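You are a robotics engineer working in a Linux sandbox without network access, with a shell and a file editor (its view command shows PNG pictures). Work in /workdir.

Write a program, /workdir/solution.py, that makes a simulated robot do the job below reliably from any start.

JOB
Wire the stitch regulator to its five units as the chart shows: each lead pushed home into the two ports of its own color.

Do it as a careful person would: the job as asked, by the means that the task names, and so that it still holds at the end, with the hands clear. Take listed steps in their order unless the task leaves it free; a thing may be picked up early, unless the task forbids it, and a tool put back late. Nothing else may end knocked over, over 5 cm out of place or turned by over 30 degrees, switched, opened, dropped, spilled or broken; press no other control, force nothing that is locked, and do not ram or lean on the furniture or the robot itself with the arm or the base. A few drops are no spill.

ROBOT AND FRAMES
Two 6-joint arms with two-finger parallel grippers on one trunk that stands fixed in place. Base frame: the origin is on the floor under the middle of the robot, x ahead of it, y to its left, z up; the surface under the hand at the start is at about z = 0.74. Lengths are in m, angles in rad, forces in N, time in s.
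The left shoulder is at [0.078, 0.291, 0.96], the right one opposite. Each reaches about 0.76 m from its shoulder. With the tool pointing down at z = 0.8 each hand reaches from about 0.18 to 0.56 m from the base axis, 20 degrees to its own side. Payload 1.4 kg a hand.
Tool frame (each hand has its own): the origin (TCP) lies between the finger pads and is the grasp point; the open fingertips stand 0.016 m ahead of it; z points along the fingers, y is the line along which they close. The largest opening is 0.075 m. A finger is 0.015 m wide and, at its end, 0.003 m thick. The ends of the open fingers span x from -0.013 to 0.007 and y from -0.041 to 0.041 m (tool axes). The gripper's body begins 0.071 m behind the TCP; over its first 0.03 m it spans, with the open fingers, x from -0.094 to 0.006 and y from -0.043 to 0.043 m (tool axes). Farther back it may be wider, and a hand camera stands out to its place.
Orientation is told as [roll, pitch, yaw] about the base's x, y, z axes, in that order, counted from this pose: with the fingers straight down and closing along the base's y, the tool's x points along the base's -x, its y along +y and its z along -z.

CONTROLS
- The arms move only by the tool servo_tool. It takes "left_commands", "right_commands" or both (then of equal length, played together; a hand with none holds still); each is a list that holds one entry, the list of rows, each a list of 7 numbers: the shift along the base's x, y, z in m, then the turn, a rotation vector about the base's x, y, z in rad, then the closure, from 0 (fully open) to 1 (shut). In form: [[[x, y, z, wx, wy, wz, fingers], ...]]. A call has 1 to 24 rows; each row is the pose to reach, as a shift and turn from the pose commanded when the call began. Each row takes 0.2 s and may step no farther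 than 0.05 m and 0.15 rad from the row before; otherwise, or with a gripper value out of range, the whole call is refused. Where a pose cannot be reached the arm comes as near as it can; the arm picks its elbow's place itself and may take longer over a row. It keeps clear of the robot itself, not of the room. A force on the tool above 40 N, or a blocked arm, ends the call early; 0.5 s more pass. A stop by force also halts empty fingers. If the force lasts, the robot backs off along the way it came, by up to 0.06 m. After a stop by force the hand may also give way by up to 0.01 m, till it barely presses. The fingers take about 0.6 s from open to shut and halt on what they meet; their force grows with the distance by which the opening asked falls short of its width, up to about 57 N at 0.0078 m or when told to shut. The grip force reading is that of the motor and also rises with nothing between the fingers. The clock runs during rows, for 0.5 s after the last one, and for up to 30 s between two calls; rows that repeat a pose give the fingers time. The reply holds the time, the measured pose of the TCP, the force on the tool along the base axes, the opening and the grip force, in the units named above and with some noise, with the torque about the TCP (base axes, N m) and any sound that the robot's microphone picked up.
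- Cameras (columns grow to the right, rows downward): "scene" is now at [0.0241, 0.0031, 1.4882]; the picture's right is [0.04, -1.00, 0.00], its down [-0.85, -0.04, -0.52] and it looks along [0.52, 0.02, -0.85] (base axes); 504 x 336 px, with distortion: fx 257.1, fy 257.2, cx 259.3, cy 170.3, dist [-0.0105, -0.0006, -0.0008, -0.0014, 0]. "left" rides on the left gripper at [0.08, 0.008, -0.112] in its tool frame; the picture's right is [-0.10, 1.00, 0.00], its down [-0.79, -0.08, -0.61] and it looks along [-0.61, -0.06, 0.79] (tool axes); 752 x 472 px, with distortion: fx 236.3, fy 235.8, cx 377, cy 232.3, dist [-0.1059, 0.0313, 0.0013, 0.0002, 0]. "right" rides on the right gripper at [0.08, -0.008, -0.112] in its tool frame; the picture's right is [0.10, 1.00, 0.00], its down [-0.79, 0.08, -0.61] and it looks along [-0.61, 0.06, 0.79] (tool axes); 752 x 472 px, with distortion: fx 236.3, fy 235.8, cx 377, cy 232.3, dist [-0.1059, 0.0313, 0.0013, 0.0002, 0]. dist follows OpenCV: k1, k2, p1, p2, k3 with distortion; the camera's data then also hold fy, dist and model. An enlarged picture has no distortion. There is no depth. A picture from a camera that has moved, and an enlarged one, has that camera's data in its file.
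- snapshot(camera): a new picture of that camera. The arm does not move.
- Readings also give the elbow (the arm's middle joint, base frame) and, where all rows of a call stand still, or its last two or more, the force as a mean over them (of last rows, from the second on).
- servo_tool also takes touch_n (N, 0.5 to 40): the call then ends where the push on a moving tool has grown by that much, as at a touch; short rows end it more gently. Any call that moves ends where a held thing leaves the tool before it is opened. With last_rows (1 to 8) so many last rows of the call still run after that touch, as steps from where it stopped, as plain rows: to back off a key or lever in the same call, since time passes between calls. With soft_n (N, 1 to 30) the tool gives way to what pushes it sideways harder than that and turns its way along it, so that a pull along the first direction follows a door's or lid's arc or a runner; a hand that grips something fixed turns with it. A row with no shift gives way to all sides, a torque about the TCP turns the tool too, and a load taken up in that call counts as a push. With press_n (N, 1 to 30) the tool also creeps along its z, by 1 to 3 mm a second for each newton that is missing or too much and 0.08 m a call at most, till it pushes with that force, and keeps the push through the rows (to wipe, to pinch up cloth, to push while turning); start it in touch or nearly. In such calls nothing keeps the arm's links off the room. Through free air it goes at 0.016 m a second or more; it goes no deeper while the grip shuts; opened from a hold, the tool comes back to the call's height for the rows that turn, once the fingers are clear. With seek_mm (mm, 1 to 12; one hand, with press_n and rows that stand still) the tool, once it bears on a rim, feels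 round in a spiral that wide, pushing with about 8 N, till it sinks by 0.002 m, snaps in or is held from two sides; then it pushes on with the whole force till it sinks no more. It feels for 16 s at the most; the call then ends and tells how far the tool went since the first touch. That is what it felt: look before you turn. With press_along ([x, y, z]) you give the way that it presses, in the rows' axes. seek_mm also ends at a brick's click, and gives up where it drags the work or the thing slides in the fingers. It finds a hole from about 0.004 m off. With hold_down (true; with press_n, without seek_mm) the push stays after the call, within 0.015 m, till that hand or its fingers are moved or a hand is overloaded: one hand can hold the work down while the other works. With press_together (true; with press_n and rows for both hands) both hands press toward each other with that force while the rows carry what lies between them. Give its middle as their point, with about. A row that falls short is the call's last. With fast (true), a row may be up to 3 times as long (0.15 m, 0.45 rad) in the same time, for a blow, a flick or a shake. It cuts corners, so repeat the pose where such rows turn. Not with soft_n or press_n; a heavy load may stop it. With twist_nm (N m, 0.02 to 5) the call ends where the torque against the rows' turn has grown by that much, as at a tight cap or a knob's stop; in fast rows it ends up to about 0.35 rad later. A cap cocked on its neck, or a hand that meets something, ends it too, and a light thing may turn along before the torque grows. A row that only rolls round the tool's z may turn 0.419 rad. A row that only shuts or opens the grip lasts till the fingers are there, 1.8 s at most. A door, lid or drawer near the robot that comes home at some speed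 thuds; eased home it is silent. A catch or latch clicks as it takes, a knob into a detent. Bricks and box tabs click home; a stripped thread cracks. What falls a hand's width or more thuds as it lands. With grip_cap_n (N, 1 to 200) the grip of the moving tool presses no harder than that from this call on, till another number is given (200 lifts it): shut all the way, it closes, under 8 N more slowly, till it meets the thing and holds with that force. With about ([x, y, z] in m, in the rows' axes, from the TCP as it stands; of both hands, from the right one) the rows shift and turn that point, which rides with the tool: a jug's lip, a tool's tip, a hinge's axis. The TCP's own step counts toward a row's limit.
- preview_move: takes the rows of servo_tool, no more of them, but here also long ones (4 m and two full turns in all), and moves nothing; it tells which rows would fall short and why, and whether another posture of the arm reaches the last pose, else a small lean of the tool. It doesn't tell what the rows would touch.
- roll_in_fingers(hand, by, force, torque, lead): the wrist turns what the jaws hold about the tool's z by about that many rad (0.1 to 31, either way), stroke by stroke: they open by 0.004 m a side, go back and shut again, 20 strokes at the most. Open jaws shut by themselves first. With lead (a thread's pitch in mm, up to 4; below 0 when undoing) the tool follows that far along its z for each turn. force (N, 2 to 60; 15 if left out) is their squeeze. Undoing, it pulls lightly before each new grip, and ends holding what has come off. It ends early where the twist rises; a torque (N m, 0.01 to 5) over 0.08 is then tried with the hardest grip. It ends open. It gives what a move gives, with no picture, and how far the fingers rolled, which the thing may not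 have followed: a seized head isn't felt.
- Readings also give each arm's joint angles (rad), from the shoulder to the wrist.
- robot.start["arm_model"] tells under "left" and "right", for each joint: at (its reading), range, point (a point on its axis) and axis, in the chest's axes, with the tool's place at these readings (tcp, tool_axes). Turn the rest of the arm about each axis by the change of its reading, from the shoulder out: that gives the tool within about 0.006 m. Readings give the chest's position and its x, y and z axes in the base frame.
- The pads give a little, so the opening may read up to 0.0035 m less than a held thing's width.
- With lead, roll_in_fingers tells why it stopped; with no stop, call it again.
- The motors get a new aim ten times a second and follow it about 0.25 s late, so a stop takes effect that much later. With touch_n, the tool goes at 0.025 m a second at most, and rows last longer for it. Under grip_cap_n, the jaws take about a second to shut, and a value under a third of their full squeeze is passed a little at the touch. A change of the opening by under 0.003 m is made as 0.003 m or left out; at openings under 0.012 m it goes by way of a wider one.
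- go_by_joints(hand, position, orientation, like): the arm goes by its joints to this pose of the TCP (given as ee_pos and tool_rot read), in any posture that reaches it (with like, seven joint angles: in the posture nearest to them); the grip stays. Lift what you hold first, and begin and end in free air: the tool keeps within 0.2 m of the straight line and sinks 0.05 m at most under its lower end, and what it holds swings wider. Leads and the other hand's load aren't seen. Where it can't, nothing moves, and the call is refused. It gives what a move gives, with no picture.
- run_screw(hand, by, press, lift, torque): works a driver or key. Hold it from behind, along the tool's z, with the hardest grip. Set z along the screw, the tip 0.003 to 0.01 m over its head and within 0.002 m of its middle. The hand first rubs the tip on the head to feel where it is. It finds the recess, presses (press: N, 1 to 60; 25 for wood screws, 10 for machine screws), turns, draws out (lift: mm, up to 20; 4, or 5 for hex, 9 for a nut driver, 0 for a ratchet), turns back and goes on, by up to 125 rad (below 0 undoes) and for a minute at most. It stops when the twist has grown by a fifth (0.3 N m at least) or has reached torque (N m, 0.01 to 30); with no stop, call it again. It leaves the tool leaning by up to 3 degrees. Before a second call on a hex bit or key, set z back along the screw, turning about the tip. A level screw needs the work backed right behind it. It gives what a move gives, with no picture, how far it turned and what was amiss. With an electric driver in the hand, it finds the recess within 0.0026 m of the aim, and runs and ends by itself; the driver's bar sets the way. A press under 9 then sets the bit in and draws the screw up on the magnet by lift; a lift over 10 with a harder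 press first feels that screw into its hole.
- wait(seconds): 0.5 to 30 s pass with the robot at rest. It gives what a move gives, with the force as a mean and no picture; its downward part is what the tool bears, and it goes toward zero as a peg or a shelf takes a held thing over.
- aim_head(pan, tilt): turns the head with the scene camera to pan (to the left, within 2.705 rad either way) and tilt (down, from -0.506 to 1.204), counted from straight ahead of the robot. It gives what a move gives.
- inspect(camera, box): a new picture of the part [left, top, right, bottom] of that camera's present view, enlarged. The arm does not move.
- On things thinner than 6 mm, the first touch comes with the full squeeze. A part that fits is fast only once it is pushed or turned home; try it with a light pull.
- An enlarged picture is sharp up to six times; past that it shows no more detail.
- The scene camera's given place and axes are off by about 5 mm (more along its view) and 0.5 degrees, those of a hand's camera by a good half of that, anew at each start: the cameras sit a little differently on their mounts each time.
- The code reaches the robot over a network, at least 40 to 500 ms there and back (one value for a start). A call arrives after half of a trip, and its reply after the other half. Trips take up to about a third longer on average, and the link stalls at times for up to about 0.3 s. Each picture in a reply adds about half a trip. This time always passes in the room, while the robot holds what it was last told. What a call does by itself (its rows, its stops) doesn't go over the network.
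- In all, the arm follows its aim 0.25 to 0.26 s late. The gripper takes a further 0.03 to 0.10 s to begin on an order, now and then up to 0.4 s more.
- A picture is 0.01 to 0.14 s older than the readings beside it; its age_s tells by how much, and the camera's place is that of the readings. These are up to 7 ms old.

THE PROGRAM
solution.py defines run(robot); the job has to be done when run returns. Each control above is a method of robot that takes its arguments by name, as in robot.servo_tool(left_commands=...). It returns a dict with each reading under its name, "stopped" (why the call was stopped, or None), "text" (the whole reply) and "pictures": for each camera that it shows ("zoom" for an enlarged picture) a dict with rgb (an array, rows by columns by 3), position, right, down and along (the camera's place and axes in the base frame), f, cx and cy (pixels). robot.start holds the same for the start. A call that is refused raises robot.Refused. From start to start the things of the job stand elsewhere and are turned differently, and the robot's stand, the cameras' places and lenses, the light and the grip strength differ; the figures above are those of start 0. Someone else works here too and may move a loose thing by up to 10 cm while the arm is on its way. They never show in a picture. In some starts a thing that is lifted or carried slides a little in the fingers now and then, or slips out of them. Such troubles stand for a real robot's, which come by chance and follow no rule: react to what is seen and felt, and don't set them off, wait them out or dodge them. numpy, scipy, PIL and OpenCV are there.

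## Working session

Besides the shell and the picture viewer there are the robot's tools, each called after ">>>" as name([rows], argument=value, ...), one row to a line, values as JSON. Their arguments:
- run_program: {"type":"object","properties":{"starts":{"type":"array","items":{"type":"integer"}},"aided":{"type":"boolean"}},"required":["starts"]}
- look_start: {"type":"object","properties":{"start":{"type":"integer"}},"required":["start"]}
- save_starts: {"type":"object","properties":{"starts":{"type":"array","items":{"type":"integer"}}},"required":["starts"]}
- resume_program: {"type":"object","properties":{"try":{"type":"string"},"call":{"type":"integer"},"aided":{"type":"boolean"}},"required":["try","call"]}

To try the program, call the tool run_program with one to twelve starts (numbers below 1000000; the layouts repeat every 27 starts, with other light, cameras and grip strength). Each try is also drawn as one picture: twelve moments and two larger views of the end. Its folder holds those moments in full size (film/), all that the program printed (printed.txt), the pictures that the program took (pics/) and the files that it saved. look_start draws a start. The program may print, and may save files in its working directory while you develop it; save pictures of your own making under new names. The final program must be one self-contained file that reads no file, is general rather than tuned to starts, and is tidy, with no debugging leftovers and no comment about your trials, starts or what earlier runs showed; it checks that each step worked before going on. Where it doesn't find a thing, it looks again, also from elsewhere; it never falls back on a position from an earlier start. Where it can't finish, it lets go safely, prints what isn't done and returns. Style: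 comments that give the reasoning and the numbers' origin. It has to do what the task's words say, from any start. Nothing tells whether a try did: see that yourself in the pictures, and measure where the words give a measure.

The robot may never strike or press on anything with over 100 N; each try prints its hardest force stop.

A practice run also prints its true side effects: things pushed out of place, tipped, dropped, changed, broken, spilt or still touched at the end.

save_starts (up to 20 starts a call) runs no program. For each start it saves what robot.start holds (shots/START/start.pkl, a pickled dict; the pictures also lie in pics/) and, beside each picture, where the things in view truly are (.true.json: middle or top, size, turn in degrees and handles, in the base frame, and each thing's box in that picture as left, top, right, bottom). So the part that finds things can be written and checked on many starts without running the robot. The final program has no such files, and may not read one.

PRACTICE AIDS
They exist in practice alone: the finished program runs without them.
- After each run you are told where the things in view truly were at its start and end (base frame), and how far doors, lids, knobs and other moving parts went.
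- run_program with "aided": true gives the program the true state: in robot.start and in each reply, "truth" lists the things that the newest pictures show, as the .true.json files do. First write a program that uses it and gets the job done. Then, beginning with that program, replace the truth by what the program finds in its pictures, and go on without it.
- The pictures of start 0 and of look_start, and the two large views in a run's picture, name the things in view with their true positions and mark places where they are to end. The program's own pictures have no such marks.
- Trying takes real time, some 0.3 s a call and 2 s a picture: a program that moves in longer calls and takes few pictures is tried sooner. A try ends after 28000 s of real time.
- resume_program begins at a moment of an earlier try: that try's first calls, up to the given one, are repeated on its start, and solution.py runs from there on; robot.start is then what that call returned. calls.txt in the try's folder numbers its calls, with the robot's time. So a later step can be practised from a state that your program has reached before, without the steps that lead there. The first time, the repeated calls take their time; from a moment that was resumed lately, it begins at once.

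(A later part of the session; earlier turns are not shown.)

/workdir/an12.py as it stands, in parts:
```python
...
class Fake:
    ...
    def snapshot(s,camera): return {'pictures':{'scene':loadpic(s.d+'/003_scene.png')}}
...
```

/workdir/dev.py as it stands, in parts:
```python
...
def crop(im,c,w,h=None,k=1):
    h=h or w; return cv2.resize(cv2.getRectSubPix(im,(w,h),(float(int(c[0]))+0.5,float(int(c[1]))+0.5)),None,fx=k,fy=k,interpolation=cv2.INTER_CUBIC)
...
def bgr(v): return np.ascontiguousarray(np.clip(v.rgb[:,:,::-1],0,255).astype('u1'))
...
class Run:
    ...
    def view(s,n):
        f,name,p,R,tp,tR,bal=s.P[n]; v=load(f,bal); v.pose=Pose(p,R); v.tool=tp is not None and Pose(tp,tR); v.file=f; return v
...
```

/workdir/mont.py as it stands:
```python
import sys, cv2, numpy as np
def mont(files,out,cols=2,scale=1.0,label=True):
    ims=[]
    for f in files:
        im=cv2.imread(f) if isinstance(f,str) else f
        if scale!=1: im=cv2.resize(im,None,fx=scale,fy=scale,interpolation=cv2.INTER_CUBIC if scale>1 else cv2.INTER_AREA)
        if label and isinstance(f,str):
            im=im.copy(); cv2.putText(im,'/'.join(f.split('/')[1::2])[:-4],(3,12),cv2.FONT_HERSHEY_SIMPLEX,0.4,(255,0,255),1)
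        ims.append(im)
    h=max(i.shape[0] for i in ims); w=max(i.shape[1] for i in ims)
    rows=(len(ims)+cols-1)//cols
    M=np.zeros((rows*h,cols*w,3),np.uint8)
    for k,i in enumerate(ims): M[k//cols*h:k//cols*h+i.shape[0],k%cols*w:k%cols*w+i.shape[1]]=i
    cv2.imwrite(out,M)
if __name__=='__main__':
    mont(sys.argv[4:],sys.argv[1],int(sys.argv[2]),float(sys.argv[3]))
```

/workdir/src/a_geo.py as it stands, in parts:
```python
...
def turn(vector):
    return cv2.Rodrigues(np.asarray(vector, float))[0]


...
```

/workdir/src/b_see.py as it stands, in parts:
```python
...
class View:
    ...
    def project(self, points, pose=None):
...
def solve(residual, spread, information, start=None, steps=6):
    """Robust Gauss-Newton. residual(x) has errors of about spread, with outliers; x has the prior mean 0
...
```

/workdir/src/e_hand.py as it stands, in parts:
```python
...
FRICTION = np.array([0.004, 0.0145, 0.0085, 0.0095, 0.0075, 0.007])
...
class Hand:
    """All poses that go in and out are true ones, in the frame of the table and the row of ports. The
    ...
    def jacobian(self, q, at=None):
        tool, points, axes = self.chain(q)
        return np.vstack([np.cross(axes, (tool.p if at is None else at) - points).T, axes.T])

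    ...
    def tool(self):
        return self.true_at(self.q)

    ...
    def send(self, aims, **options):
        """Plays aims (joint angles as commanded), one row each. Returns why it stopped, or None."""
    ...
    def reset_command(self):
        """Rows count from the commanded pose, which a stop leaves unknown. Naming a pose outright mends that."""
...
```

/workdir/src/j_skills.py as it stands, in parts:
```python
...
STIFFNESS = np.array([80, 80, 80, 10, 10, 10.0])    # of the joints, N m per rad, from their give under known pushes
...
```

```bash
cd /workdir && cat src/j_skills.py exp/dbg.py dev.py sub.py b.sh
```

```text
# ---------------------------------------------------------------------------
# What a hand does
# ---------------------------------------------------------------------------
STIFFNESS = np.array([80, 80, 80, 10, 10, 10.0])    # of the joints, N m per rad, from their give under known pushes


class Worker:
    """Carries out steps with one hand."""

    def __init__(self, hand, space):
        self.hand, self.space, self.row = hand, space, space.row
        self.calibrated = False
        self.held = None                    # the pose of the plug in the tool's frame
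        self.seen = None                    # the pose of the plug that was last seen from near

    def travel(self, goal, height=CARRY):
        path = self.space.route(self.hand, goal, height)
        if path is None:
            raise Setback("no free way")
        self.hand.follow(path)

    def calibrate(self):
        """The camera's seat on the hand from the fingers, then the arm's errors from views of the row."""
        hand = self.hand
        hand.opening = OPENING
        for x, y, yaw in ((-0.19, 0.2, 0), (-0.17, 0.12, -25), (-0.20, 0.28, 20)):
            self.travel(aim(self.row([x, y * hand.side, 0.09]), np.radians(yaw) * hand.side, 0))
            hand.look()
            view = hand.look(hand.tool.p, 3)
            tool, share = fit_fingers(view, hand.tool, hand.side)
            note(hand.name, "fingers", d6(tool - hand.tool), round(share, 2))  #DBG
            if share > 0.6:
                hand.mount = tool.inv() @ view.pose
                break
        else:
            raise Setback("the fingers were not made out")
        sightings = 0
        for x, y, z, yaw, pitch in ((-0.12, 0.2, 0.06, 0, 25), (-0.07, 0.06, 0.045, -15, 30), (-0.08, 0.22, 0.045, 20, 15),
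                                    (-0.09, 0.12, 0.05, 0, 35), (-0.10, 0.26, 0.05, -15, 30)):
            self.travel(aim(self.row([x, y * hand.side, z]), np.radians(yaw) * hand.side, np.radians(pitch)))
            sightings += self.sight()
            if sightings == 3:
                break
        if sightings < 2:
            raise Setback("the hand's camera did not find the ports")
        self.calibrated = True

    def sight(self):
        view = self.hand.look()
        before = view.pose  #DBG
        fits = self.hand.sight_row(view, self.row)
        if fits is None or not self.calibrated: note("  sight", fits, d6(view.pose - before))  #DBG
        return fits is not None

    # --- taking and laying ---
    def see(self, colour, plug, reach):
        """A new look at a plug on the table, which may have been moved by up to reach."""
        view = self.hand.look(plug.p, 3 if reach > 0.01 else 4)
        guesses = [plug] if reach < 0.01 else [
            guess for _, guess in find_plugs(view, colour, plug.p[:2] - reach, plug.p[:2] + reach, 0.0007)[:2]]
        fits = [fit_plug(view, guess, colour, [0.005, 0.005, 0.003, 0.01, 0.01, 0.2]) for guess in guesses]
        fit, share, _ = max(fits, key=lambda item: item[1], default=(None, 0, None))
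        if share < 0.6 and fit:
            # It may rest on a cable, tilted.
            fit, share, _ = max([(fit, share + 0.1, None), fit_plug(view, fit, colour, [0.004] * 3 + [0.15, 0.1, 0.1])],
                                key=lambda item: item[1])
        note("  see", colour, fit and fmt(self.row.inv() @ fit), round(share, 2), off_truth(fit, colour))  #DBG
        if share < 0.35:
            raise Setback("the plug is not where it was seen")
        self.seen = fit
        return fit

    def take(self, step):
        hand, colour, plug = self.hand, step.colour, step.plug

        def grasp():
            pose = grasp_pose(level(plug.p, plug.heading()), step.backward, step.pitch)
            if abs(wrap(plug.heading() - step.plug.heading())) > 0.6 or not self.space.allows(hand, pose, 0):
                raise Setback("the plug lies otherwise than planned")
            return pose

        hand.opening = GRASP_OPENING
        self.travel(grasp().shifted(Z * 0.04), CARRY + 0.04)
        plug = self.see(colour, plug, 0.03)
        for _ in range(3):
            hand.move(grasp().shifted(Z * 0.016), step=0.015)
            plug = self.see(colour, plug, 0.005)
            hand.move(grasp(), step=0.008)
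            plug = self.see(colour, plug, 0.005)
            miss = plug.R.T @ (hand.tool.p - grasp().p)
            note("  grasp miss", (miss * 1e3).round(1), hand.force)  #DBG
            if (np.abs(miss) < ([0.005, 0.005, 0.003] if step.port is None else [0.0025, 0.004, 0.002])).all():
                break
        else:
            raise Setback("the fingers did not get round the plug")
        # The pads centre and square the plug; its place along them and its pitch stay as seen.
        seen, square = hand.tool.inv() @ plug, aim(np.zeros(3), np.pi * step.backward, 0)
        pitch = turn_of(seen.R @ square.R)[1]
        why = hand.grip(0)
        self.held = Pose(seen.p * [1, 0, 1], turn(Y * pitch) @ square.R.T)
        note("  width", hand.width, "held", fmt(self.held), "seen", fmt(seen))  #DBG
        if why or abs(hand.width + 0.001 - 2 * BODY[1]) > 0.0018:
            self.held = None
            raise Setback(why or "the fingers do not hold the plug alone and by its sides")

    def lay(self, spot):
        """The last stretch goes the way that the plug points, which draws the cable straight behind it."""
        goal = spot.shifted(Z * (self.seen.p[2] - spot.p[2] - 0.001)) @ self.held.inv()
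        before = goal.shifted(0.012 * Z - 0.025 * spot.R[:, 0])
        self.travel(before if self.space.allows(self.hand, before, 0.3) else goal.shifted(0.012 * Z))
        self.hand.move(goal, step=0.01)
        self.let_go(Z * 0.05)

    def let_go(self, away):
        hand = self.hand
        hand.opening = GRASP_OPENING
        hand.send([hand.q] * 3)
        self.held = None
        hand.move(hand.tool.shifted(away), step=0.02)

    # --- plugging in ---
    def fit_held(self, colour, doubts, front=True, guess=level([0, 0, 0], 0), view=None):
        """The held plug's pose in the tool's frame as the camera sees it, and the share of its outline that fits."""
        hand = self.hand
        view = view or hand.look(hand.tool(self.held.p), 5)

        def hidden(points, places):
            x, y, _ = hand.tool.inv()(places).T         # the pads sink in and hide a little of the sides
            return (np.abs(y) > BODY[1] - 0.0018) & (x < FINGERTIP[0] + 0.001) | (not front) & (points[:, 0] > 0)

        fit, share, _ = fit_plug(view, hand.tool @ self.held @ guess, colour, doubts, hidden=hidden)
        return hand.tool.inv() @ fit, share

    def measure_hold(self, colour):
        """Over the table, where its outline is plain: how the plug sits, as it may have slid or tipped."""
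        view = self.hand.look(self.hand.tool(self.held.p), 5)
        held, share = self.fit_held(colour, [0.002, 0.001, 0.002, 0.01, 0.035, 0.005], view=view)
        if share < 0.75:
            guesses = [Pose([x, 0, z], turn(Y * pitch)) for x, z, pitch in
                       ((0, 0, 0), (0, -0.005, 0), (0, 0.005, 0), (0.008, 0, 0), (0, -0.002, 0.25), (0, 0.002, -0.25))]
            held, share = max([(held, share + 0.1)] + [
                self.fit_held(colour, [0.006, 0.001, 0.004, 0.01, 0.2, 0.005], guess=guess, view=view)
                for guess in guesses], key=lambda item: item[1])
        note("  hold", d6(self.held.inv() @ held - level([0, 0, 0], 0)), round(share, 2), self.hand.width)  #DBG
        if share > 0.4:
            self.held = held

    def has_slid(self, colour):
        """Before the port, whose plate has the plug's own colour, only the plug's rear can be told."""
        held, share = self.fit_held(colour, [0.0002, 0.001, 0.003, 0.002, 0.002, 0.002], front=False)
        note("  slid?", d6(self.held.inv() @ held - level([0, 0, 0], 0)), round(share, 2), self.hand.width)  #DBG
        return np.linalg.norm(held.p - self.held.p) > 0.0007 if share > 0.5 else colour != "black"

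    def tool_at(self, depth, height=0.0):
        """The tool's pose that has the held plug's tip at this depth in the port."""
        return self.port @ level([depth, 0, height], 0) @ (self.held @ self.tip).inv()

    def tip_place(self, tag=""):
        """The tip's place in the port's frame, by a new picture."""
        self.sight()
        place = self.port.inv() @ self.hand.tool @ self.held @ self.tip
        note("  " + tag, fmt(place), self.hand.force, self.hand.heard, tip_truth(self.colour, self.port))  #DBG
        return place.p

    def press(self, depth, loads):
        """Rows that lean on the plug with forces (N) and torques (N m) along the port's axes. Each joint is
        sent beyond its place by just what gives that load, so the soft arm keeps the plug straight."""
        hand, port = self.hand, self.port
        q = hand.joints_for(self.tool_at(depth), hand.q)
        J = hand.jacobian(q, port([depth, 0, 0]))
        give = J.T @ block_diag(port.R, port.R) / STIFFNESS[:, None]
        lead = FRICTION * np.tanh(np.linalg.solve(J, np.r_[port.R[:, 0], 0, 0, 0]) / 0.5)
        return hand.send([q + lead + give[:, :len(load)] @ load for load in loads])

    def enter(self):
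        """From just before the port, brings the tip into its mouth. The arm lands within a millimetre or so,
        and the mouth takes a little less. A tip that bears on the rim is slid toward the middle under a light
        push, and then to and fro across it. Returns the depth reached, or None."""
        self.hand.move(self.tool_at(-0.013), step=0.008)
        self.tip_place("at 13")
        self.hand.move(self.tool_at(-0.004), step=0.005)
        self.tip_place("at 4")
        self.hand.move(self.tool_at(0.003), step=0.002)
        place = self.tip_place("in")
        for attempt in range(5):
            way = -place[1:] / max(np.linalg.norm(place[1:]), 0.001)
            if attempt < 2:
                feel = [[2.5, *way * force * (1.5 + attempt)] for force in (0.5, 1, 1, 1)]
            else:
                feel = [[3, 3 * np.sin(t * np.pi / 4), (-1) ** attempt * (1.2 - t / 7.5)] for t in range(19)]
            self.press(0.001, [[1.5, 0, 0]] + feel + [[5, 0, 0], [9, 0, 0], [9, 0, 0], [4, 0, 0]])
            place = self.tip_place(f"feel {attempt}")
            if place[0] > 0.0035:
                return place[0]
        return None

    def push_home(self, depth):
        """Short pushes that grow till the plug snaps in; a long one would count as a blocked arm. A slight
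        rocking at the top of each keeps the plug from jamming. Returns whether it snapped."""
        length = TIPS[self.colour][0]
        for force in (15, 20, 25, 25, 29, 29):
            ramp = [[f, 0, 0] for f in np.linspace(3, force, int(force / 4.5) + 2)]
            rocking = [[force, 0, 0, 0, 0.25 * a, 0.25 * b] for a, b in ((1, 0), (0, 1), (-1, 0), (0, -1), (1, 0))]
            why = self.press(min(depth + 0.006, length), ramp[1:] + rocking + ramp[-2::-1])
            snapped = "snap" in self.hand.heard or "click" in self.hand.heard
            depth = self.tip_place(f"push {force}")[0]
            if snapped and not why:
                return True
        return False

    def plug_in(self, colour, number):
        hand = self.hand
        self.colour, self.port = colour, self.space.port(number)
        self.tip = level([BODY[0] + TIPS[colour][0], 0, 0], 0)
        lifted = hand.tool.shifted(Z * 0.035)
        for attempt in range(4):
            if attempt:
                hand.move(self.tool_at(-0.028, 0.004), step=0.01)
                self.travel(lifted)
            else:
                hand.move(lifted, step=0.015)
            self.measure_hold(colour)
            home = hand.joints_for(self.tool_at(TIPS[colour][0]))
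            if hand.room(home) < 0.03 or self.space.clearance(hand, home) < -0.002:
                raise Setback("the plug sits badly in the fingers")
            self.travel(self.tool_at(-0.028, 0.008))
            self.sight()
            depth = None if self.has_slid(colour) and attempt < 3 else self.enter()
            if depth:
                break
        else:
            raise Setback("the tip did not find the port")
        snapped = self.push_home(depth)
        self.space.filled.add(number)
        hand.send([hand.q + 0.3 * hand.lag, hand.q])
        self.let_go(Z * 0.045 - self.port.R[:, 0] * 0.015)
        note("  released", snapped, tip_truth(colour, self.port))  #DBG

    def do(self, step):
        if not self.calibrated:
            self.calibrate()
        self.take(step)
        if step.port is None:
            self.lay(step.spot)
        else:
            self.plug_in(step.colour, step.port)

    def withdraw(self):
        """From wherever a step ended: lays down what is held, lets go and parks."""
        hand = self.hand
        if self.held and hand.width > 0.008:
            plug = hand.tool @ self.held
            place = self.row.inv()(plug.p)
            if place[0] > -0.09 and abs(wrap(plug.heading() - self.row.heading())) < 0.5:
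                hand.move(hand.tool.shifted(self.row.R[:, 0] * (-0.09 - place[0])), step=0.015)
            hand.move(hand.tool.shifted(Z * (TABLE + BODY[2] - plug.p[2])), step=0.015)
        if hand.opening < GRASP_OPENING:
            self.let_go(Z * 0.05)
        self.travel(park_pose(hand), CARRY + 0.05)
        if not hand.command_known:
            hand.reset_command()


import pickle, time
np.set_printoptions(precision=4,suppress=True,linewidth=200)
STEPS=40
class Spy:
    def __init__(s,r): s.r=r; s.start=r.start; s.Refused=r.Refused; s.n=0; s.log=[]; s.truth=r.start.get('truth',[]); s.np=0; s.clock=0; s.moves=[]; s.pics=[]
    def __getattr__(s,name):
        def f(**k):
            r=getattr(s.r,name)(**k); s.n+=1; s.clock=r.get('clock',s.clock)
            s.log.append((s.n,name,k,{a:b for a,b in r.items() if a!='pictures'}))
            if r.get('truth'): s.truth=r['truth']
            ex=[l for l in r['text'].split('\n') if l.strip() and not l.startswith(('left_','right_','chest','head','clock','left joints','right joints','stops so far','heard','stopped in'))]
            if name not in('snapshot','inspect') and (r['stopped'] or ex): note('  !',name,r['stopped'],ex)
            return r
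        return f
SPY=None; OUT=None
def note(*a):
    line=f"{SPY.n} "+' '.join(str(x) for x in a)
    OUT.write(line+'\n'); OUT.flush()
    if 'SETBACK' in line or 'ERROR' in line: print(line[:150])
def fmt(P): return f"{(P.p*1e3).round(1)} {np.degrees(Rotation.from_matrix(P.R).as_euler('xyz')).round(1)}"
def f2(P): return f"({P.p[0]*1e3:.0f},{P.p[1]*1e3:.0f} {np.degrees(P.heading())%360:.0f})"
def d6(d): return f"{(d[:3]*1e3).round(1)} {np.degrees(d[3:]).round(1)}"
def truth_of(p,colour):
    T=[t for t in SPY.truth if t['name']==colour+' plug']
    return min(T,key=lambda t:np.linalg.norm(p-t['centre'])) if T else None
def off_truth(fit,colour):
    t=fit and truth_of(fit.p,colour)
    return f"err {((fit.p-t['centre'])*1e3).round()} {np.degrees(wrap(fit.heading()-np.radians(t['yaw']+90))):.0f}" if t else ''
def tip_truth(colour,port):
    t=truth_of(port.p,colour)
    return f"true {((port.inv()(t['centre'])+X*(BODY[0]+TIPS[colour][0]))*1e3).round()} {t['yaw']} {t['tilt']}" if t else ''
def trace(hand,start,path,way): SPY.moves.append((SPY.n,hand.name,start,np.array(path),way,hand.q,hand.lead.copy()))
def note_layout(row,layout,loose):
    note('LAYOUT t=%.0f'%SPY.clock,' '.join(c[:3]+':'+''.join(f2(row.inv()@p)+'%.1f'%s for s,p in layout.plugs[c][:len(loose[c])+1]) for c in COLOURS if layout.plugs[c]))
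    if layout.seated: note('SEATED',' '.join(f"{n}:{(row.inv()(p.p)[0]+BODY[0])*1e3:.1f}/{s:.1f}" for n,(p,s) in sorted(layout.seated.items())))
def note_step(row,s,L):
    note('STEP %.1f'%s.cost,s.hand.name,s.colour,f2(row.inv()@s.plug),'B' if s.backward else 'A',round(np.degrees(s.pitch)),'->',s.port if s.spot is None else f2(row.inv()@s.spot))
_look=Hand.look
def look(self,*a,**k):
    v=_look(self,*a,**k); SPY.pics.append((SPY.n,self.name,v.pose.p,v.pose.R,self.tool.p,self.tool.R,v.balance)); return v
Hand.look=look
_hlook=Head.look
def hlook(self,*a,**k):
    v=_hlook(self,*a,**k); SPY.pics.append((SPY.n,'head',v.pose.p,v.pose.R,None,None,v.balance)); return v
Head.look=hlook
_run=run
def run(robot):
    global SPY,OUT
    SPY=Spy(robot); OUT=open('notes.txt','w')
    try: _run(SPY)
    except Exception:
        import traceback; note('ERROR',traceback.format_exc()); print(traceback.format_exc()[-600:])
    finally: pickle.dump((SPY.log,SPY.pics,SPY.moves),open('log.pkl','wb')); OUT.close(); print('calls',SPY.n,'clock',SPY.clock)
import glob, json, pickle, os
for _f in sorted(glob.glob('/workdir/src/[a-y]_*.py')): exec(compile(open(_f).read(),_f,'exec'))
np.set_printoptions(precision=4,suppress=True,linewidth=200)
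def loadpic(f):
    d=json.load(open(f[:-4]+'.json')); d['rgb']=cv2.imread(f)[:,:,::-1].copy(); return d
def load(f,bal=None): return View(loadpic(f),bal)
def piclog(run):
    L=pickle.load(open(f'runs/{run}/log.pkl','rb')); fs=[f for f in sorted(glob.glob(f'runs/{run}/pics/*.png'),key=lambda f:int(os.path.basename(f).split('_')[0])) if not os.path.basename(f).startswith('000')]
    return list(zip(fs,[l for l in L if l[1] in ('snapshot','inspect')]))
def draw_plug(v,plug,colour,im=None,k=1):
    im=bgr(v) if im is None else im
    pts=body_outline(plug.inv()(v.pose.p))[0]
    for u in v.project(plug(pts)): cv2.circle(im,tuple(int(round(a)) for a in u),0,(255,0,255),-1)
    for C in (tip_corners(colour),boot_corners()):
        cv2.polylines(im,[np.int32(cv2.convexHull(np.float32(v.project(plug(C))))*16)],True,(255,255,0),1,cv2.LINE_AA,4)
    return im
def crop(im,c,w,h=None,k=1):
    h=h or w; return cv2.resize(cv2.getRectSubPix(im,(w,h),(float(int(c[0]))+0.5,float(int(c[1]))+0.5)),None,fx=k,fy=k,interpolation=cv2.INTER_CUBIC)
from mont import mont
def bgr(v): return np.ascontiguousarray(np.clip(v.rgb[:,:,::-1],0,255).astype('u1'))
def fmt(P): return f"{(P.p*1e3).round(1)} {np.degrees(Rotation.from_matrix(P.R).as_euler('xyz')).round(1)}"
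def d6(d): return f"{(d[:3]*1e3).round(1)} {np.degrees(d[3:]).round(1)}"
class Run:
    def __init__(s,name):
        s.dir='/workdir/runs/'+name; s.log,P,s.moves=pickle.load(open(s.dir+'/log.pkl','rb'))
        fs=[f for f in sorted(glob.glob(s.dir+'/pics/*.png'),key=lambda f:int(os.path.basename(f).split('_')[0])) if not os.path.basename(f).startswith('000_')]
        fs=fs[len(fs)-len(P):] if len(fs)>len(P) else fs
        s.P={p[0]:(f,)+p[1:] for p,f in zip(P,fs)}; s.notes=open(s.dir+'/notes.txt').read().split('\n')
        w=[l for l in s.notes if ' row [' in l]
        if w:
            a=np.array(w[0].split('row')[1].replace('[',' ').replace(']',' ').split(),float); s.row=level(a[:3]/1e3,np.radians(a[5]))
    def view(s,n):
        f,name,p,R,tp,tR,bal=s.P[n]; v=load(f,bal); v.pose=Pose(p,R); v.tool=tp is not None and Pose(tp,tR); v.file=f; return v
    def truth(s,n):
        for l in s.log[:n][::-1]:
            if l[3].get('truth'): return l[3]['truth']
    def top(s,n,step=0.001,z=0.745):
        xs=s.row.p[0]+np.arange(0.06,-0.32,-step); ys=s.row.p[1]+np.arange(0.52,-0.52,-step)
        G=np.stack([*np.meshgrid(xs,ys,indexing='ij'),np.full((len(xs),len(ys)),z)],-1); out=np.zeros(G.shape,'u1')
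        for k in (n-2,n,n-1):
            v=s.view(k); im,seen=v.warp(bgr(v),G); out[seen]=im[seen]
        cv2.putText(out,f'{os.path.basename(s.dir)} {n}',(3,14),cv2.FONT_HERSHEY_SIMPLEX,0.5,(255,0,255),1); return out
    def layouts(s): return [int(l.split()[0]) for l in s.notes if ' LAYOUT' in l]
def sub(p,*pairs):
    s=open(p).read()
    for a,b in pairs:
        assert s.count(a)>=1,(p,a[:70]); s=s.replace(a,b)
    open(p,'w').write(s)
def between(p,a,b,new):
    s=open(p).read(); i=s.index(a); k=s.index(b,i) if b else len(s); open(p,'w').write(s[:i]+new+s[k:])
#!/bin/bash
cd /workdir; cat src/[a-y]_*.py "$@" > solution.py; python3 -m py_compile solution.py
```

```bash
cd /workdir && ls runs/ | tail -8; cut -c1-200 runs/022_start0/notes.txt | sed -n 1,400p | awk '$1>=270 && $1<=330'; echo ......; cut -c1-220 runs/022_start0/notes.txt | awk '$1>=455 && $1<=530'
```

```text
020_start1
020_start3
020_start4
021_start1
022_start0
022_start1
022_start2
022_start5
271   see red [-143.7 -373.   -36.7] [   0.6   -0.  -124.3] 0.89 err [15. 13. -2.] 1
273   see red [-143.9 -373.8  -35.5] [   0.9   -0.3 -123.7] 1.0 err [15. 13. -0.] 1
275   see red [-143.6 -373.9  -36.1] [   1.1   -1.1 -124. ] 1.0 err [16. 13. -1.] 1
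275   grasp miss [ 1.8 -2.1 -0.3] [1.1 0.6 0. ]
276   width 0.017 held [-0.5 -0.  13.9] [180.  -11.1  -0. ] seen [-0.5 -2.2 13.9] [-178.6  -11.1    0.3]
284 LAYOUT t=476 bla:(-188,361 162)1.7(-214,282 162)1.6 yel:(-18,62 170)1.2 gre:(-37,178 208)1.1 blu:(-229,-199 167)1.8(-211,-117 168)1.8 red:(-86,-419 262)1.9(-155,-183 157)1.9
284 SEATED 1:-0.1/0.6 2:1.4/0.9 4:-0.6/0.5 5:0.5/0.8
284 STEP 0.8 right red (-86,-419 262) A 35 -> 9
286   see red [ -88.3 -423.7  -35.9] [ -0.   -1.3 -97.8] 0.99 err [10. 10. -1.] 1
288   see red [ -88.3 -423.5  -35.4] [  0.2  -1.4 -98.1] 1.0 err [10. 10. -0.] 1
290   see red [ -88.1 -422.7  -34.7] [ -0.   -1.  -98.2] 0.95 err [10. 11.  0.] 1
290   grasp miss [ 0.6 -1.1 -1.3] [-0.4  0.9  1. ]
291   width 0.017 held [-5.2  0.  16.2] [180. -34. 180.] seen [-5.2  1.2 16.2] [-179.8  -34.  -179.9]
293   hold [0.5 0.3 0.7] [ 0.6  0.8 -0.1] 1.0 0.017
296   slid? [-0.1  0.1 -0. ] [ 0.  0. -0.] 1.0 0.017
298   at 13 [-15.4   0.2  -2. ] [-0.1  0.2  0.1] [-3.1  0.3  0.7]  true [-18.  -4.  -1.] -91.0 89
300   at 4 [-4.2 -0.6 -2.3] [-0.3  0.8  0.2] [-3.2  0.2  0.6]  true [-7. -6. -1.] -91.0 88
302   in [ 3.1 -0.4 -1.4] [ 0.   0.2 -0.1] [-0.6  0.1  1.1]  true [-0. -5.  0.] -91.0 89
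304   feel 0 [ 5.8  1.2 -0. ] [ 0.3 -0.3  0.1] [-0.9  0.1  0.3]  true [ 3. -4.  1.] -91.0 90
306   push 15 [19.9  0.7  0.5] [ 0.3 -2.  -0.3] [-3.8  0.6 -0.7]  true [18. -4.  0.] -91.0 91
308   push 20 [21.8  0.8 -0.2] [-0.2  0.4  0.1] [-9.5  0.5  3.8]  true [19. -4.  1.] -90.0 88
309   ! servo_tool stopped in row 9 (right hand): the arm was blocked; the commanded pose is now the measured one []
310   push 25 [21.2  0.6 -0.5] [-0.  1. -0.] [-0.4  1.1 -5.6]  true [19. -4.  1.] -90.0 88
311   ! servo_tool stopped in row 9 (right hand): the arm was blocked; the commanded pose is now the measured one []
312   push 25 [21.9  0.7 -0.9] [0.4 1.1 0.2] [-2.4  0.  -2.8]  true [19. -4.  1.] -90.0 88
313   ! servo_tool stopped in row 9 (right hand): the arm was blocked; the commanded pose is now the measured one []
314   push 29 [22.1  0.7 -0.9] [0.4 1.2 0.1] [-4.8  0.7 -5.1]  true [20. -4.  1.] -90.0 88
315   ! servo_tool stopped in row 9 (right hand): the arm was blocked; the commanded pose is now the measured one []
316   push 29 [22.7  0.9 -1.1] [0.4 1.3 0.1] [-4.6  1.  -3.3]  true [20. -4.  1.] -90.0 88
319   released False true [19. -4.  0.] -90.0 90
324 LAYOUT t=539 bla:(-188,361 162)1.7(-214,282 162)1.7 yel:(-18,62 170)1.2 gre:(-37,178 208)1.1 blu:(-229,-199 167)1.8(-211,-117 168)1.8 red:(-161,-177 174)1.9
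324 SEATED 1:-0.1/0.6 2:1.4/0.8 4:-0.6/0.5 5:0.5/0.8 9:-7.8/0.8
324 STEP 4.5 left red (-161,-177 174) B 15 -> (-80,-95 75)
326   see red [-157.4 -182.3  -35.5] [ -0.   -0.1 174. ] 0.98 err [25. -1. -1.] 0
328   see red [-157.6 -181.8  -34.8] [ -0.8  -0.6 174.2] 0.93 err [25. -0.  0.] 0
330   see red [-158.6 -181.9  -33.7] [ -0.4  -1.7 174.3] 0.76 err [24. -0.  1.] 0
330   grasp miss [-1.9  0.5 -2.9] [ 1.3 -2.5  2.6]
......
456   see black [-209.   138.9  -34.3] [  -1.9   -0.3 -120.1] 0.97 err [13.  2.  1.] -0
456   grasp miss [-1.1  0.6 -2. ] [-1.9 -0.5  2.7]
457   width 0.0168 held [ 2.7  0.  12.9] [180.  -11.7  -0. ] seen [ 2.7  0.5 12.9] [178.4 -11.7   0.2]
465 LAYOUT t=791 bla:(-218,143 245)1.7 blu:(-229,-199 167)1.8(-211,-117 168)1.8
465 SEATED 0:1.3/0.9 1:-0.2/0.6 2:1.4/0.9 4:-0.6/0.5 5:0.7/0.8 7:0.5/0.9 9:-7.5/0.8
465 STEP 1.5 left black (-218,143 245) A 35 -> 3
467   see black [-215.9  147.   -35.7] [-0.3 -0.2 77.8] 0.47 err [13.  8. -1.] -169
467 SETBACK the plug lies otherwise than planned
471 LAYOUT t=805 bla:(-218,143 245)1.6 yel:(-18,62 170)1.2 blu:(-211,-117 168)1.8(-229,-199 167)1.8
471 SEATED 0:1.2/0.9 1:-0.2/0.6 2:1.5/0.9 4:-0.6/0.5 5:0.7/0.9 7:0.5/0.9 9:-7.6/0.8
471 STEP 3.0 left black (-218,143 245) A 35 -> 3
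473   see black [-215.8  147.2  -36.3] [ 0.1  0.3 79.7] 0.48 err [13.  9. -1.] -167
473 SETBACK the plug lies otherwise than planned
477 LAYOUT t=820 bla:(-218,143 245)1.7 yel:(-18,62 170)1.2 blu:(-229,-199 167)1.8(-211,-117 168)1.8
477 SEATED 0:1.2/0.8 1:-0.2/0.6 2:1.4/0.9 4:-0.6/0.5 5:0.7/0.8 7:0.5/0.9 9:-7.2/0.7
477 STEP 4.5 left black (-218,143 245) A 35 -> 3
479   see black [-216.1  145.5  -36.1] [-0.1 -0.  77.6] 0.47 err [13.  7. -1.] -169
479 SETBACK the plug lies otherwise than planned
483 LAYOUT t=836 bla:(-218,143 245)1.6 blu:(-229,-199 167)1.8(-211,-117 168)1.8
483 SEATED 0:1.2/0.8 1:-0.2/0.6 2:1.4/0.9 4:-0.6/0.5 5:0.5/0.8 7:0.4/0.9 9:-7.5/0.8
483 STEP 5.6 right black (-218,143 245) B 35 -> (-190,144 285)
485   see black [-220.6  151.4  -31.5] [ 0.5  1.6 66.9] 0.9 err [ 9. 13.  3.] 180
485 SETBACK the plug lies otherwise than planned
489 LAYOUT t=850 bla:(-218,143 245)1.7 yel:(-18,62 170)1.2 blu:(-229,-199 167)1.8(-211,-117 168)1.8
489 SEATED 0:1.3/0.8 1:-0.2/0.6 2:1.3/0.9 4:-0.6/0.5 5:0.6/0.9 7:0.5/0.9 9:-7.1/0.7
489 STEP 6.5 left black (-218,143 245) A 35 -> 3
491   see black [-215.5  146.3  -36.7] [-0.3  0.  75.4] 0.51 err [14.  8. -2.] -172
491 SETBACK the plug lies otherwise than planned
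495 LAYOUT t=866 bla:(-218,143 245)1.7 yel:(-18,62 170)1.2 blu:(-211,-117 168)1.8(-229,-199 167)1.8
495 SEATED 0:1.2/0.8 1:-0.2/0.6 2:1.4/0.9 4:-0.6/0.5 5:0.6/0.9 7:0.4/0.9 9:-7.4/0.7
495 STEP 7.6 left black (-218,143 245) B -12 -> (-190,144 285)
497   see black [-216.   142.8  -35.7] [  -0.2   -0.5 -113.2] 1.0 err [13.  4. -1.] -0
499   see black [-215.9  141.8  -34.8] [  -1.5   -0.5 -113.3] 0.99 err [13.  3.  0.] -0
501   see black [-215.7  140.8  -33.9] [  -2.    -0.2 -113.4] 0.94 err [14.  2.  1.] -0
501   grasp miss [-0.6  0.4 -0.9] [0.5 1.1 0.9]
502   width 0.017 held [ 2.   0.  13.8] [180.  -11.9  -0. ] seen [ 2.   0.3 13.8] [178.5 -11.9   0.2]
510 LAYOUT t=894 bla:(-215,141 250)1.6 yel:(-18,62 170)1.2 blu:(-211,-117 168)1.8(-229,-199 167)1.8
510 SEATED 0:1.1/0.9 1:-0.2/0.6 2:1.5/0.8 4:-0.6/0.5 5:0.7/0.9 7:0.5/0.9 9:-7.3/0.7
510 STEP 8.1 right black (-215,141 250) B 35 -> (-190,144 285)
512   see black [-218.2  147.3  -30.9] [-0.4 -1.3 71.1] 1.0 err [ 8. 11.  4.] -180
512 SETBACK the plug lies otherwise than planned
516 LAYOUT t=908 bla:(-215,141 250)1.6 blu:(-229,-199 167)1.8(-211,-117 168)1.8
516 SEATED 0:1.2/0.8 1:-0.2/0.6 2:1.4/0.9 4:-0.6/0.5 5:0.7/0.8 7:0.5/0.9 9:-7.6/0.8
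516 STEP 9.0 left black (-215,141 250) A 35 -> 3
518   see black [-214.3  133.4  -34.1] [   0.6   -1.  -108.6] 0.99 err [12. -3.  1.] 0
520   see black [-213.9  133.3  -33.4] [   1.2   -1.1 -108.2] 1.0 err [12. -3.  2.] 1
522   see black [-213.8  134.7  -32.9] [   0.8   -0.6 -108.1] 1.0 err [12. -2.  2.] 1
522   grasp miss [-1.7  1.4 -1.3] [1.  1.1 1.8]
523   width 0.0172 held [-6.9 -0.  17.6] [180.  -34.6 180. ] seen [-6.9 -1.3 17.6] [-178.5  -34.6  179.9]
525   hold [-0.4 -0.   0.7] [ 1.4 -0.3 -0. ] 1.0 0.017
528   slid? [ 0. -0. -1.] [ 0. -0. -0.] 0.58 0.017
```

```bash
cd /workdir && cut -c1-200 runs/022_start1/notes.txt | awk '$1>=150 || $1 !~ /^[0-9]+$/' | grep -v "slid?\|at 13\|at 4"
```

```text
154   in [ 1.3  0.9 -0.7] [-0.1  0.3  0.1] [-5.6 -0.5  4.8]  true [2. 6. 0.] -90.0 89
156   feel 0 [ 3.7  0.3 -0.3] [ 0.  -0.6  0.3] [-3.1  0.2  1.9]  true [5. 5. 0.] -89.0 90
158   push 15 [ 6.6  0.1 -0.3] [-0.4  0.5  0.6] [-7.2 -2.6  0.4]  true [8. 5. 1.] -89.0 89
160   push 20 [10.5 -0.1 -0.3] [ 0.1 -0.1  0. ] [-2.7 -0.9  2.1] snap true [11.  5.  0.] -90.0 89
163   released True true [11.  5.  0.] -90.0 89
167 LAYOUT t=232 bla:(-68,358 170)1.7(-84,276 170)1.7 yel:(-79,128 201)1.9(-110,206 202)1.9 gre:(-167,-33 218)1.9(-218,34 217)1.9 red:(-46,-310 185)1.9(-37,-393 185)1.9
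167 SEATED 6:0.7/0.9 8:-0.0/0.9
167 STEP 6.4 right red (-46,-310 185) B 35 -> (-186,-231 120)
169   see red [ -47.4 -309.3  -34. ] [   0.2   -0.6 -174.1] 0.9 err [ 4. -4.  1.] -1
171   see red [ -47.1 -310.1  -32.8] [   0.4    0.5 -174.5] 0.88 err [ 5. -5.  2.] -1
173   see red [ -46.1 -310.   -34.1] [   0.3    0.2 -174.2] 0.83 err [ 6. -5.  1.] -1
173   grasp miss [ 3.   0.5 -1.8] [-2.  -0.3  3.1]
174   width 0.0169 held [-3.6  0.  14.4] [180.   34.5   0. ] seen [-3.6  0.6 14.4] [-180.    34.5   -0.4]
182 LAYOUT t=258 bla:(-68,358 170)1.7(-84,276 170)1.7 yel:(-79,128 201)1.9(-110,206 201)1.9 gre:(-218,34 217)1.9(-167,-33 218)1.9 red:(-71,-403 233)1.9(-181,-242 123)1.9
182 SEATED 6:0.7/0.9 8:-0.0/0.9
182 STEP 2.6 right red (-181,-242 123) A 35 -> 7
184   see red [-184.4 -238.2  -35.7] [ -0.8  -0.4 123.5] 0.99 err [-1. -9. -1.] 0
186   see red [-183.7 -237.9  -35.2] [ -1.1  -0.7 123.1] 0.99 err [-0. -9. -0.] -0
188   see red [-182.6 -239.   -34.9] [ -0.9   0.3 122.7] 0.96 err [  1. -10.   0.] -1
188   grasp miss [ 1.6  3.4 -1.5] [0.2 0.3 1.8]
189   width 0.0173 held [-4.4 -0.  15.5] [180.  -35.6 180. ] seen [-4.4 -3.5 15.5] [ 178.3  -35.6 -179.5]
191   hold [-1.3  0.1  0. ] [-0.2 -0.2  0.1] 1.0 0.0173
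200   in [ 1.7 -0.4 -1.5] [-0.2  0.3  0.1] [-2.5 -1.5  0.2]  true [13.  5. -1.] -89.0 90
202   feel 0 [ 7.4 -0.6  0. ] [ 0.2 -0.9 -0.3] [-0.6  1.4 -2.7]  true [19.  5.  0.] -90.0 91
204   push 15 [20.5 -0.3  0.2] [ 0.7 -1.2 -0.3] [-3.1 -0.3 -1.2]  true [32.  5.  0.] -90.0 90
206   push 20 [31.4 -0.2  0.3] [ 0.4 -1.  -0.3] [-5.1 -2.5 -2.1] snap true [43.  5.  0.] -90.0 90
209   released True true [43.  5.  0.] -90.0 90
213 LAYOUT t=305 bla:(-68,358 170)1.7(-84,276 170)1.7 yel:(-79,128 201)1.9(-110,206 201)1.9 gre:(-167,-33 218)1.9(-218,34 217)1.9 red:(-104,-332 222)1.9
213 SEATED 6:0.6/0.9 7:0.5/0.6 8:-0.0/0.9
213 STEP 3.7 right red (-104,-332 222) B 3 -> (-80,-280 315)
215   see red [-103.7 -331.   -35.5] [   0.9   -0.8 -136.7] 1.0 err [ 3.  4. -0.] 1
217   see red [-103.7 -331.2  -34.6] [   1.    -1.3 -137. ] 0.97 err [3. 4. 0.] 1
219   see red [-103.  -332.5  -35.1] [   0.7   -1.2 -137.1] 0.96 err [ 4.  2. -0.] 1
219   grasp miss [ 1.3 -1.7 -0. ] [0.1 0.6 2. ]
220   width 0.0169 held [-0.2 -0.  12.8] [180.    4.1  -0. ] seen [-0.2 -1.7 12.8] [-179.2    4.1    0.1]
228 LAYOUT t=328 bla:(-68,358 170)1.7(-84,276 170)1.7 yel:(-79,128 201)1.9(-110,206 201)1.9 gre:(-167,-33 218)1.9(-218,34 217)1.8 red:(-81,-282 279)1.9
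228 SEATED 6:0.7/0.9 7:0.4/0.7 8:-0.1/0.9
228 STEP 3.9 left red (-81,-282 279) A 35 -> (-137,-313 315)
230   see red [ -83.4 -283.6  -30.4] [ -0.    0.2 -82.6] 0.85 err [-8.  4.  5.] -1
232   see red [ -83.2 -283.9  -30.4] [  0.1   0.2 -81.6] 1.0 err [-8.  4.  5.] -0
234   see red [ -82.8 -285.1  -30.5] [  0.   -0.4 -82. ] 0.94 err [-8.  3.  4.] -0
234   grasp miss [-1.5 -0.6 -0.3] [ 2.1 -2.4  0.8]
235   width 0.0169 held [-6.4  0.  18.2] [180.  -34.3 180. ] seen [-6.4  0.5 18.2] [ 179.9  -34.3 -179.8]
239 SETBACK in withdraw no free way
239 ERROR Traceback (most recent call last):
  File "solution.py", line 1364, in run
    worker.withdraw()
    ~~~~~~~~~~~~~~~^^
  File "solution.py", line 1319, in withdraw
    self.travel(park_pose(hand), CARRY + 0.05)
    ~~~~~~~~~~~^^^^^^^^^^^^^^^^^^^^^^^^^^^^^^^
  File "solution.py", line 1079, in travel
    raise Setback("no free way")
<run_path>.Setback: no free way

During handling of the above exception, another exception occurred:

Traceback (most recent call last):
  File "solution.py", line 1420, in run
    try: _run(SPY)
         ~~~~^^^^^
  File "solution.py", line 1367, in run
    worker.withdraw()
    ~~~~~~~~~~~~~~~^^
  File "solution.py", line 1319, in withdraw
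    self.travel(park_pose(hand), CARRY + 0.05)
    ~~~~~~~~~~~^^^^^^^^^^^^^^^^^^^^^^^^^^^^^^^
  File "solution.py", line 1079, in travel
    raise Setback("no free way")
<run_path>.Setback: no free way
```

```bash
cd /workdir && cat > t1.py <<'EOF'
exec(open('dev.py').read())
r=Run('022_start0')
ims=[]
for n in (298,304,306,308,316):
    v=r.view(n); c=v.project(v.tool([0,0,0.02]))
    ims.append(crop(bgr(v),c,200,200,2))
v=r.view(324); c=v.project(r.row([-0.02,-0.315,0])); ims.append(crop(bgr(v),c,200,200,2))
cv2.imwrite('o.png',np.vstack([np.hstack(ims[:3]),np.hstack(ims[3:])]))
EOF
python3 t1.py
```

```text
(no output)
```

View /workdir/o.png

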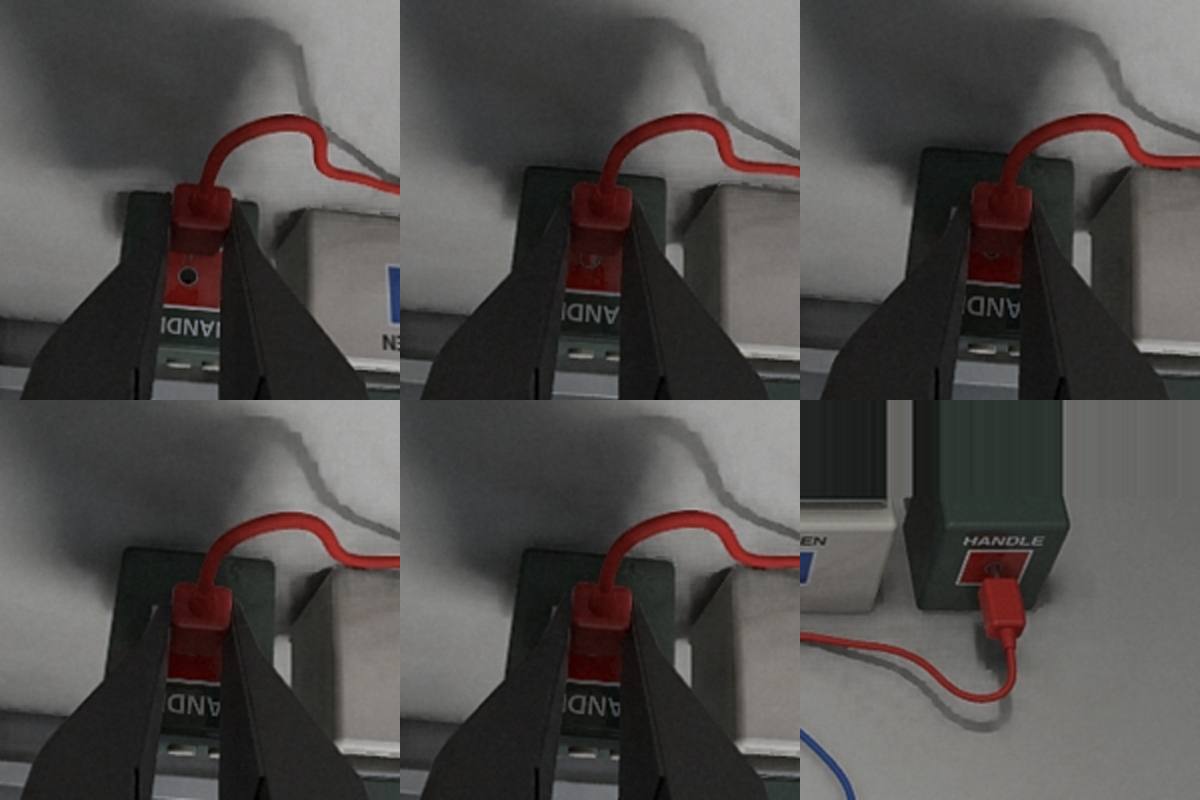

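```bash
cd /workdir && cat > t1.py <<'EOF'
exec(open('dev.py').read())
r=Run('022_start0')
ks=sorted(r.P)[:4]; print([(k,r.P[k][0]) for k in ks])
v=r.view(ks[2]); a=bgr(v); print(a.shape)
v2=r.view(316); b=bgr(v2)
cv2.imwrite('o.png',np.vstack([cv2.resize(a,(1128,752),interpolation=cv2.INTER_CUBIC),cv2.resize(b,(1128,708),interpolation=cv2.INTER_CUBIC)]))
for l in r.log[302:317]:
    if l[1]=='servo_tool': print(l[0],l[3]['right_contact_force'],l[3]['right_torque'],l[3]['stopped'],l[3].get('heard'),l[3]['text'][-300:] if l[0] in (309,) else '')
EOF
python3 t1.py; grep -h -A14 "red.*-> 9" runs/0*/notes.txt | grep "STEP\|push\|released" | cut -c1-150
```

```text
[(6, '/workdir/runs/022_start0/pics/007_scene.png'), (7, '/workdir/runs/022_start0/pics/008_zoom.png'), (8, '/workdir/runs/022_start0/pics/009_zoom.png'), (9, '/workdir/runs/022_start0/pics/010_zoom.png')]
(332, 504, 3)
303 [-0.9, 0.1, 0.3] [-0.03, 0.21, 0.02] None None 
305 [-3.8, 0.6, -0.7] [0.0, -0.06, -0.03] None None 
307 [-9.5, 0.5, 3.8] [-0.05, -0.6, -0.08] None None 
309 [-0.4, 1.1, -5.6] [-0.13, -0.17, -0.03] stopped in row 9 (right hand): the arm was blocked; the commanded pose is now the measured one None  about the tool's z of: [1.92, -2.094]
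chest position: [0.0004, -0.0002, 0.9599]
chest axes: [[1.0, 0.0002, -0.0002], [-0.0002, 1.0, 0.0], [0.0002, 0.0, 1.0]]
head pan, tilt: [0.002, 0.951]
stops so far: 1
stopped in row 9 (right hand): the arm was blocked; the commanded pose is now the measured one
311 [-2.4, 0.0, -2.8] [-0.08, -0.06, 0.05] stopped in row 9 (right hand): the arm was blocked; the commanded pose is now the measured one None 
313 [-4.8, 0.7, -5.1] [-0.09, -0.53, -0.04] stopped in row 9 (right hand): the arm was blocked; the commanded pose is now the measured one None 
315 [-4.6, 1.0, -3.3] [-0.16, -0.45, -0.15] stopped in row 9 (right hand): the arm was blocked; the commanded pose is now the measured one None 
317 [-0.9, 0.7, 0.4] [-0.01, -0.3, -0.02] None None 
284 STEP 0.8 right red (-86,-419 262) A 35 -> 9
306   push 15 [19.9  0.7  0.5] [ 0.3 -2.  -0.3] [-3.8  0.6 -0.7]  true [18. -4.  0.] -91.0 91
308   push 20 [21.8  0.8 -0.2] [-0.2  0.4  0.1] [-9.5  0.5  3.8]  true [19. -4.  1.] -90.0 88
```

View /workdir/o.png

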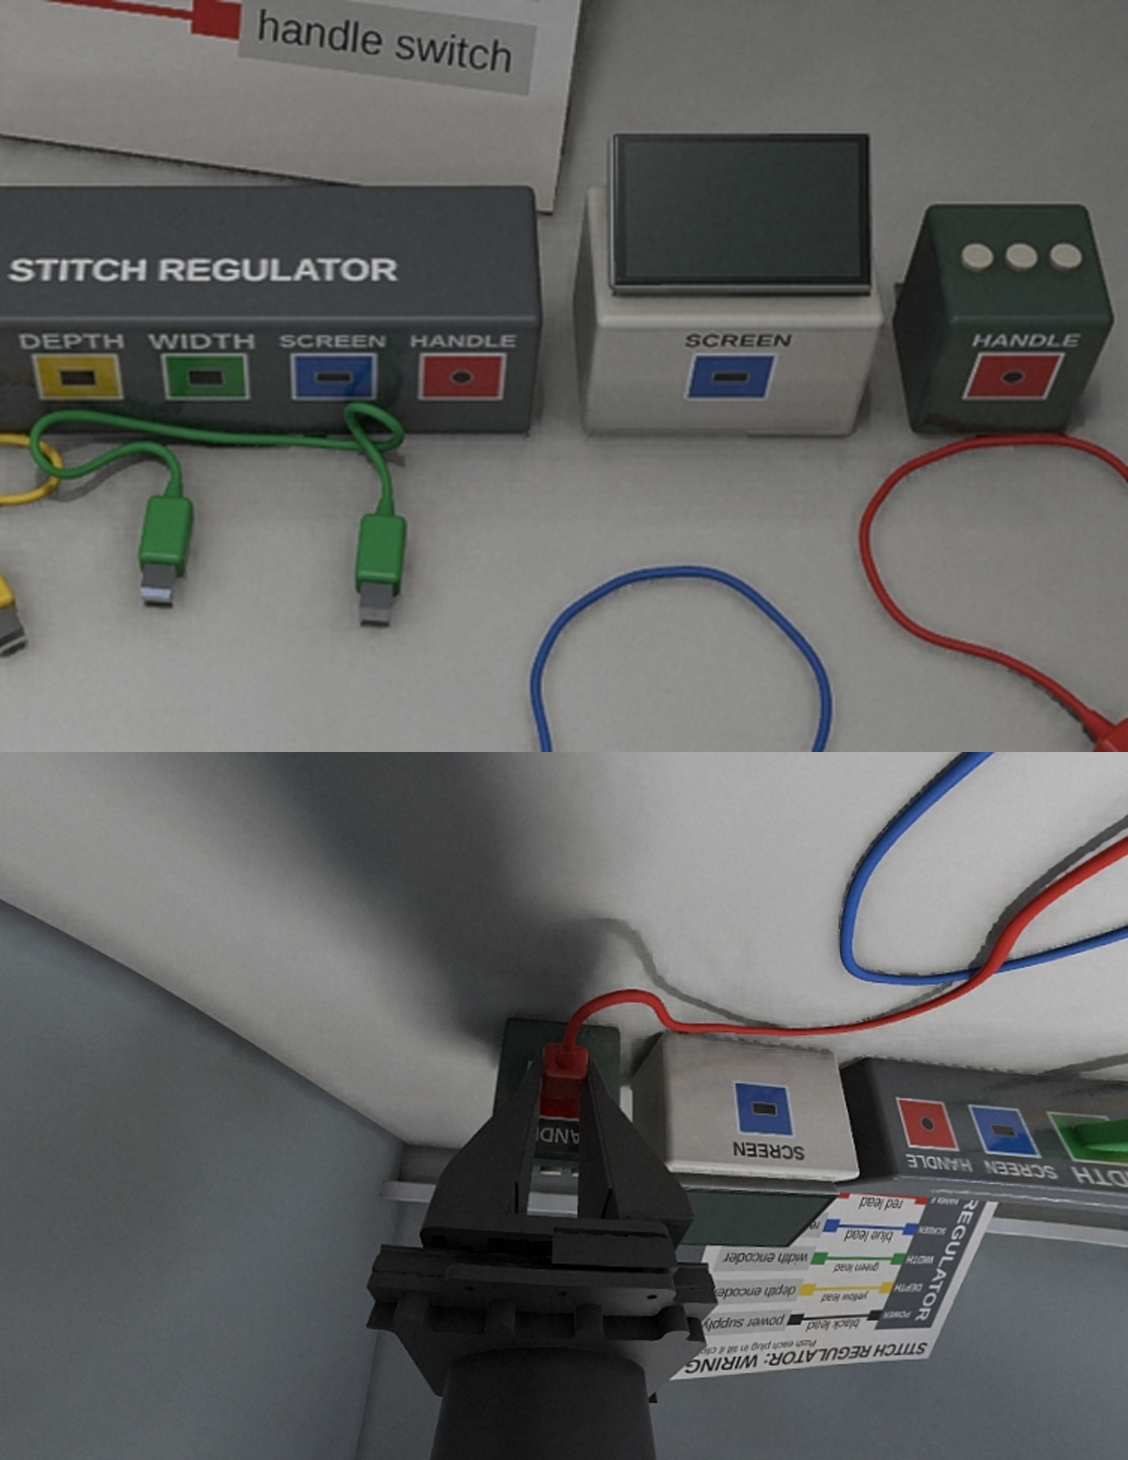

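```bash
cd /workdir && ls exp/ && cat > exp/e23.py <<'EOF'
def run(robot):
    hand=Hand(robot,'right',robot.start['arm_model']['right']); hand.opening=0
    hand.reset_command()
    R=turn(Z*np.radians(ROWH))
    def tr():
        r=robot.snapshot(camera='right'); t=min([t for t in r['truth'] if t['name']=='red plug'],key=lambda t:np.linalg.norm(np.array(t['centre'])-hand.tool.p))
        return t['centre'],t['yaw'],t['tilt']
    print(tr())
    q=hand.q.copy(); tip=hand.tool([0,0,0.015])+R[:,0]*0.02
    J=hand.jacobian(q,tip); give=J.T@block_diag(R,R)/STIFFNESS[:,None]
    lead=FRICTION*np.tanh(np.linalg.solve(J,np.r_[R[:,0],0,0,0])/0.5)
    print('q',q,'give',give[:,0]*25, 'tip', J@give[:,0]*25)
    for F in (15,20,24,28,32,36):
        why=hand.send([q+lead+give[:,0]*f for f in np.linspace(3,F,int(F/6)+2)[1:]])
        print(F,why,hand.heard,hand.force,hand.q-q,hand.lag)
        if why: hand.reset_command()
        else: hand.send([q+lead+give[:,0]*f for f in np.linspace(F,3,int(F/6)+2)[1:]])
        print('   ',tr())
EOF
grep " row " runs/022_start0/notes.txt; python3 - <<'EOF'
s=open('/workdir/exp/e23.py').read()
import re
h=[l for l in open('/workdir/runs/022_start0/notes.txt') if ' row [' in l][0]
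a=h.split('row')[1].replace('[',' ').replace(']',' ').split()
open('/workdir/exp/e23.py','w').write(f"ROWH={a[5]}\nnp.set_printoptions(precision=4,suppress=True,linewidth=200)\n"+s)
EOF
./b.sh exp/e23.py
```

```text
base.py
dbg.py
e1.py
e2.py
e3.py
e4.py
e5.py
lab.py
8 row [555.2  54.4 782. ] [ 0.  0. -0.]
309   ! servo_tool stopped in row 9 (right hand): the arm was blocked; the commanded pose is now the measured one []
311   ! servo_tool stopped in row 9 (right hand): the arm was blocked; the commanded pose is now the measured one []
313   ! servo_tool stopped in row 9 (right hand): the arm was blocked; the commanded pose is now the measured one []
315   ! servo_tool stopped in row 9 (right hand): the arm was blocked; the commanded pose is now the measured one []
```

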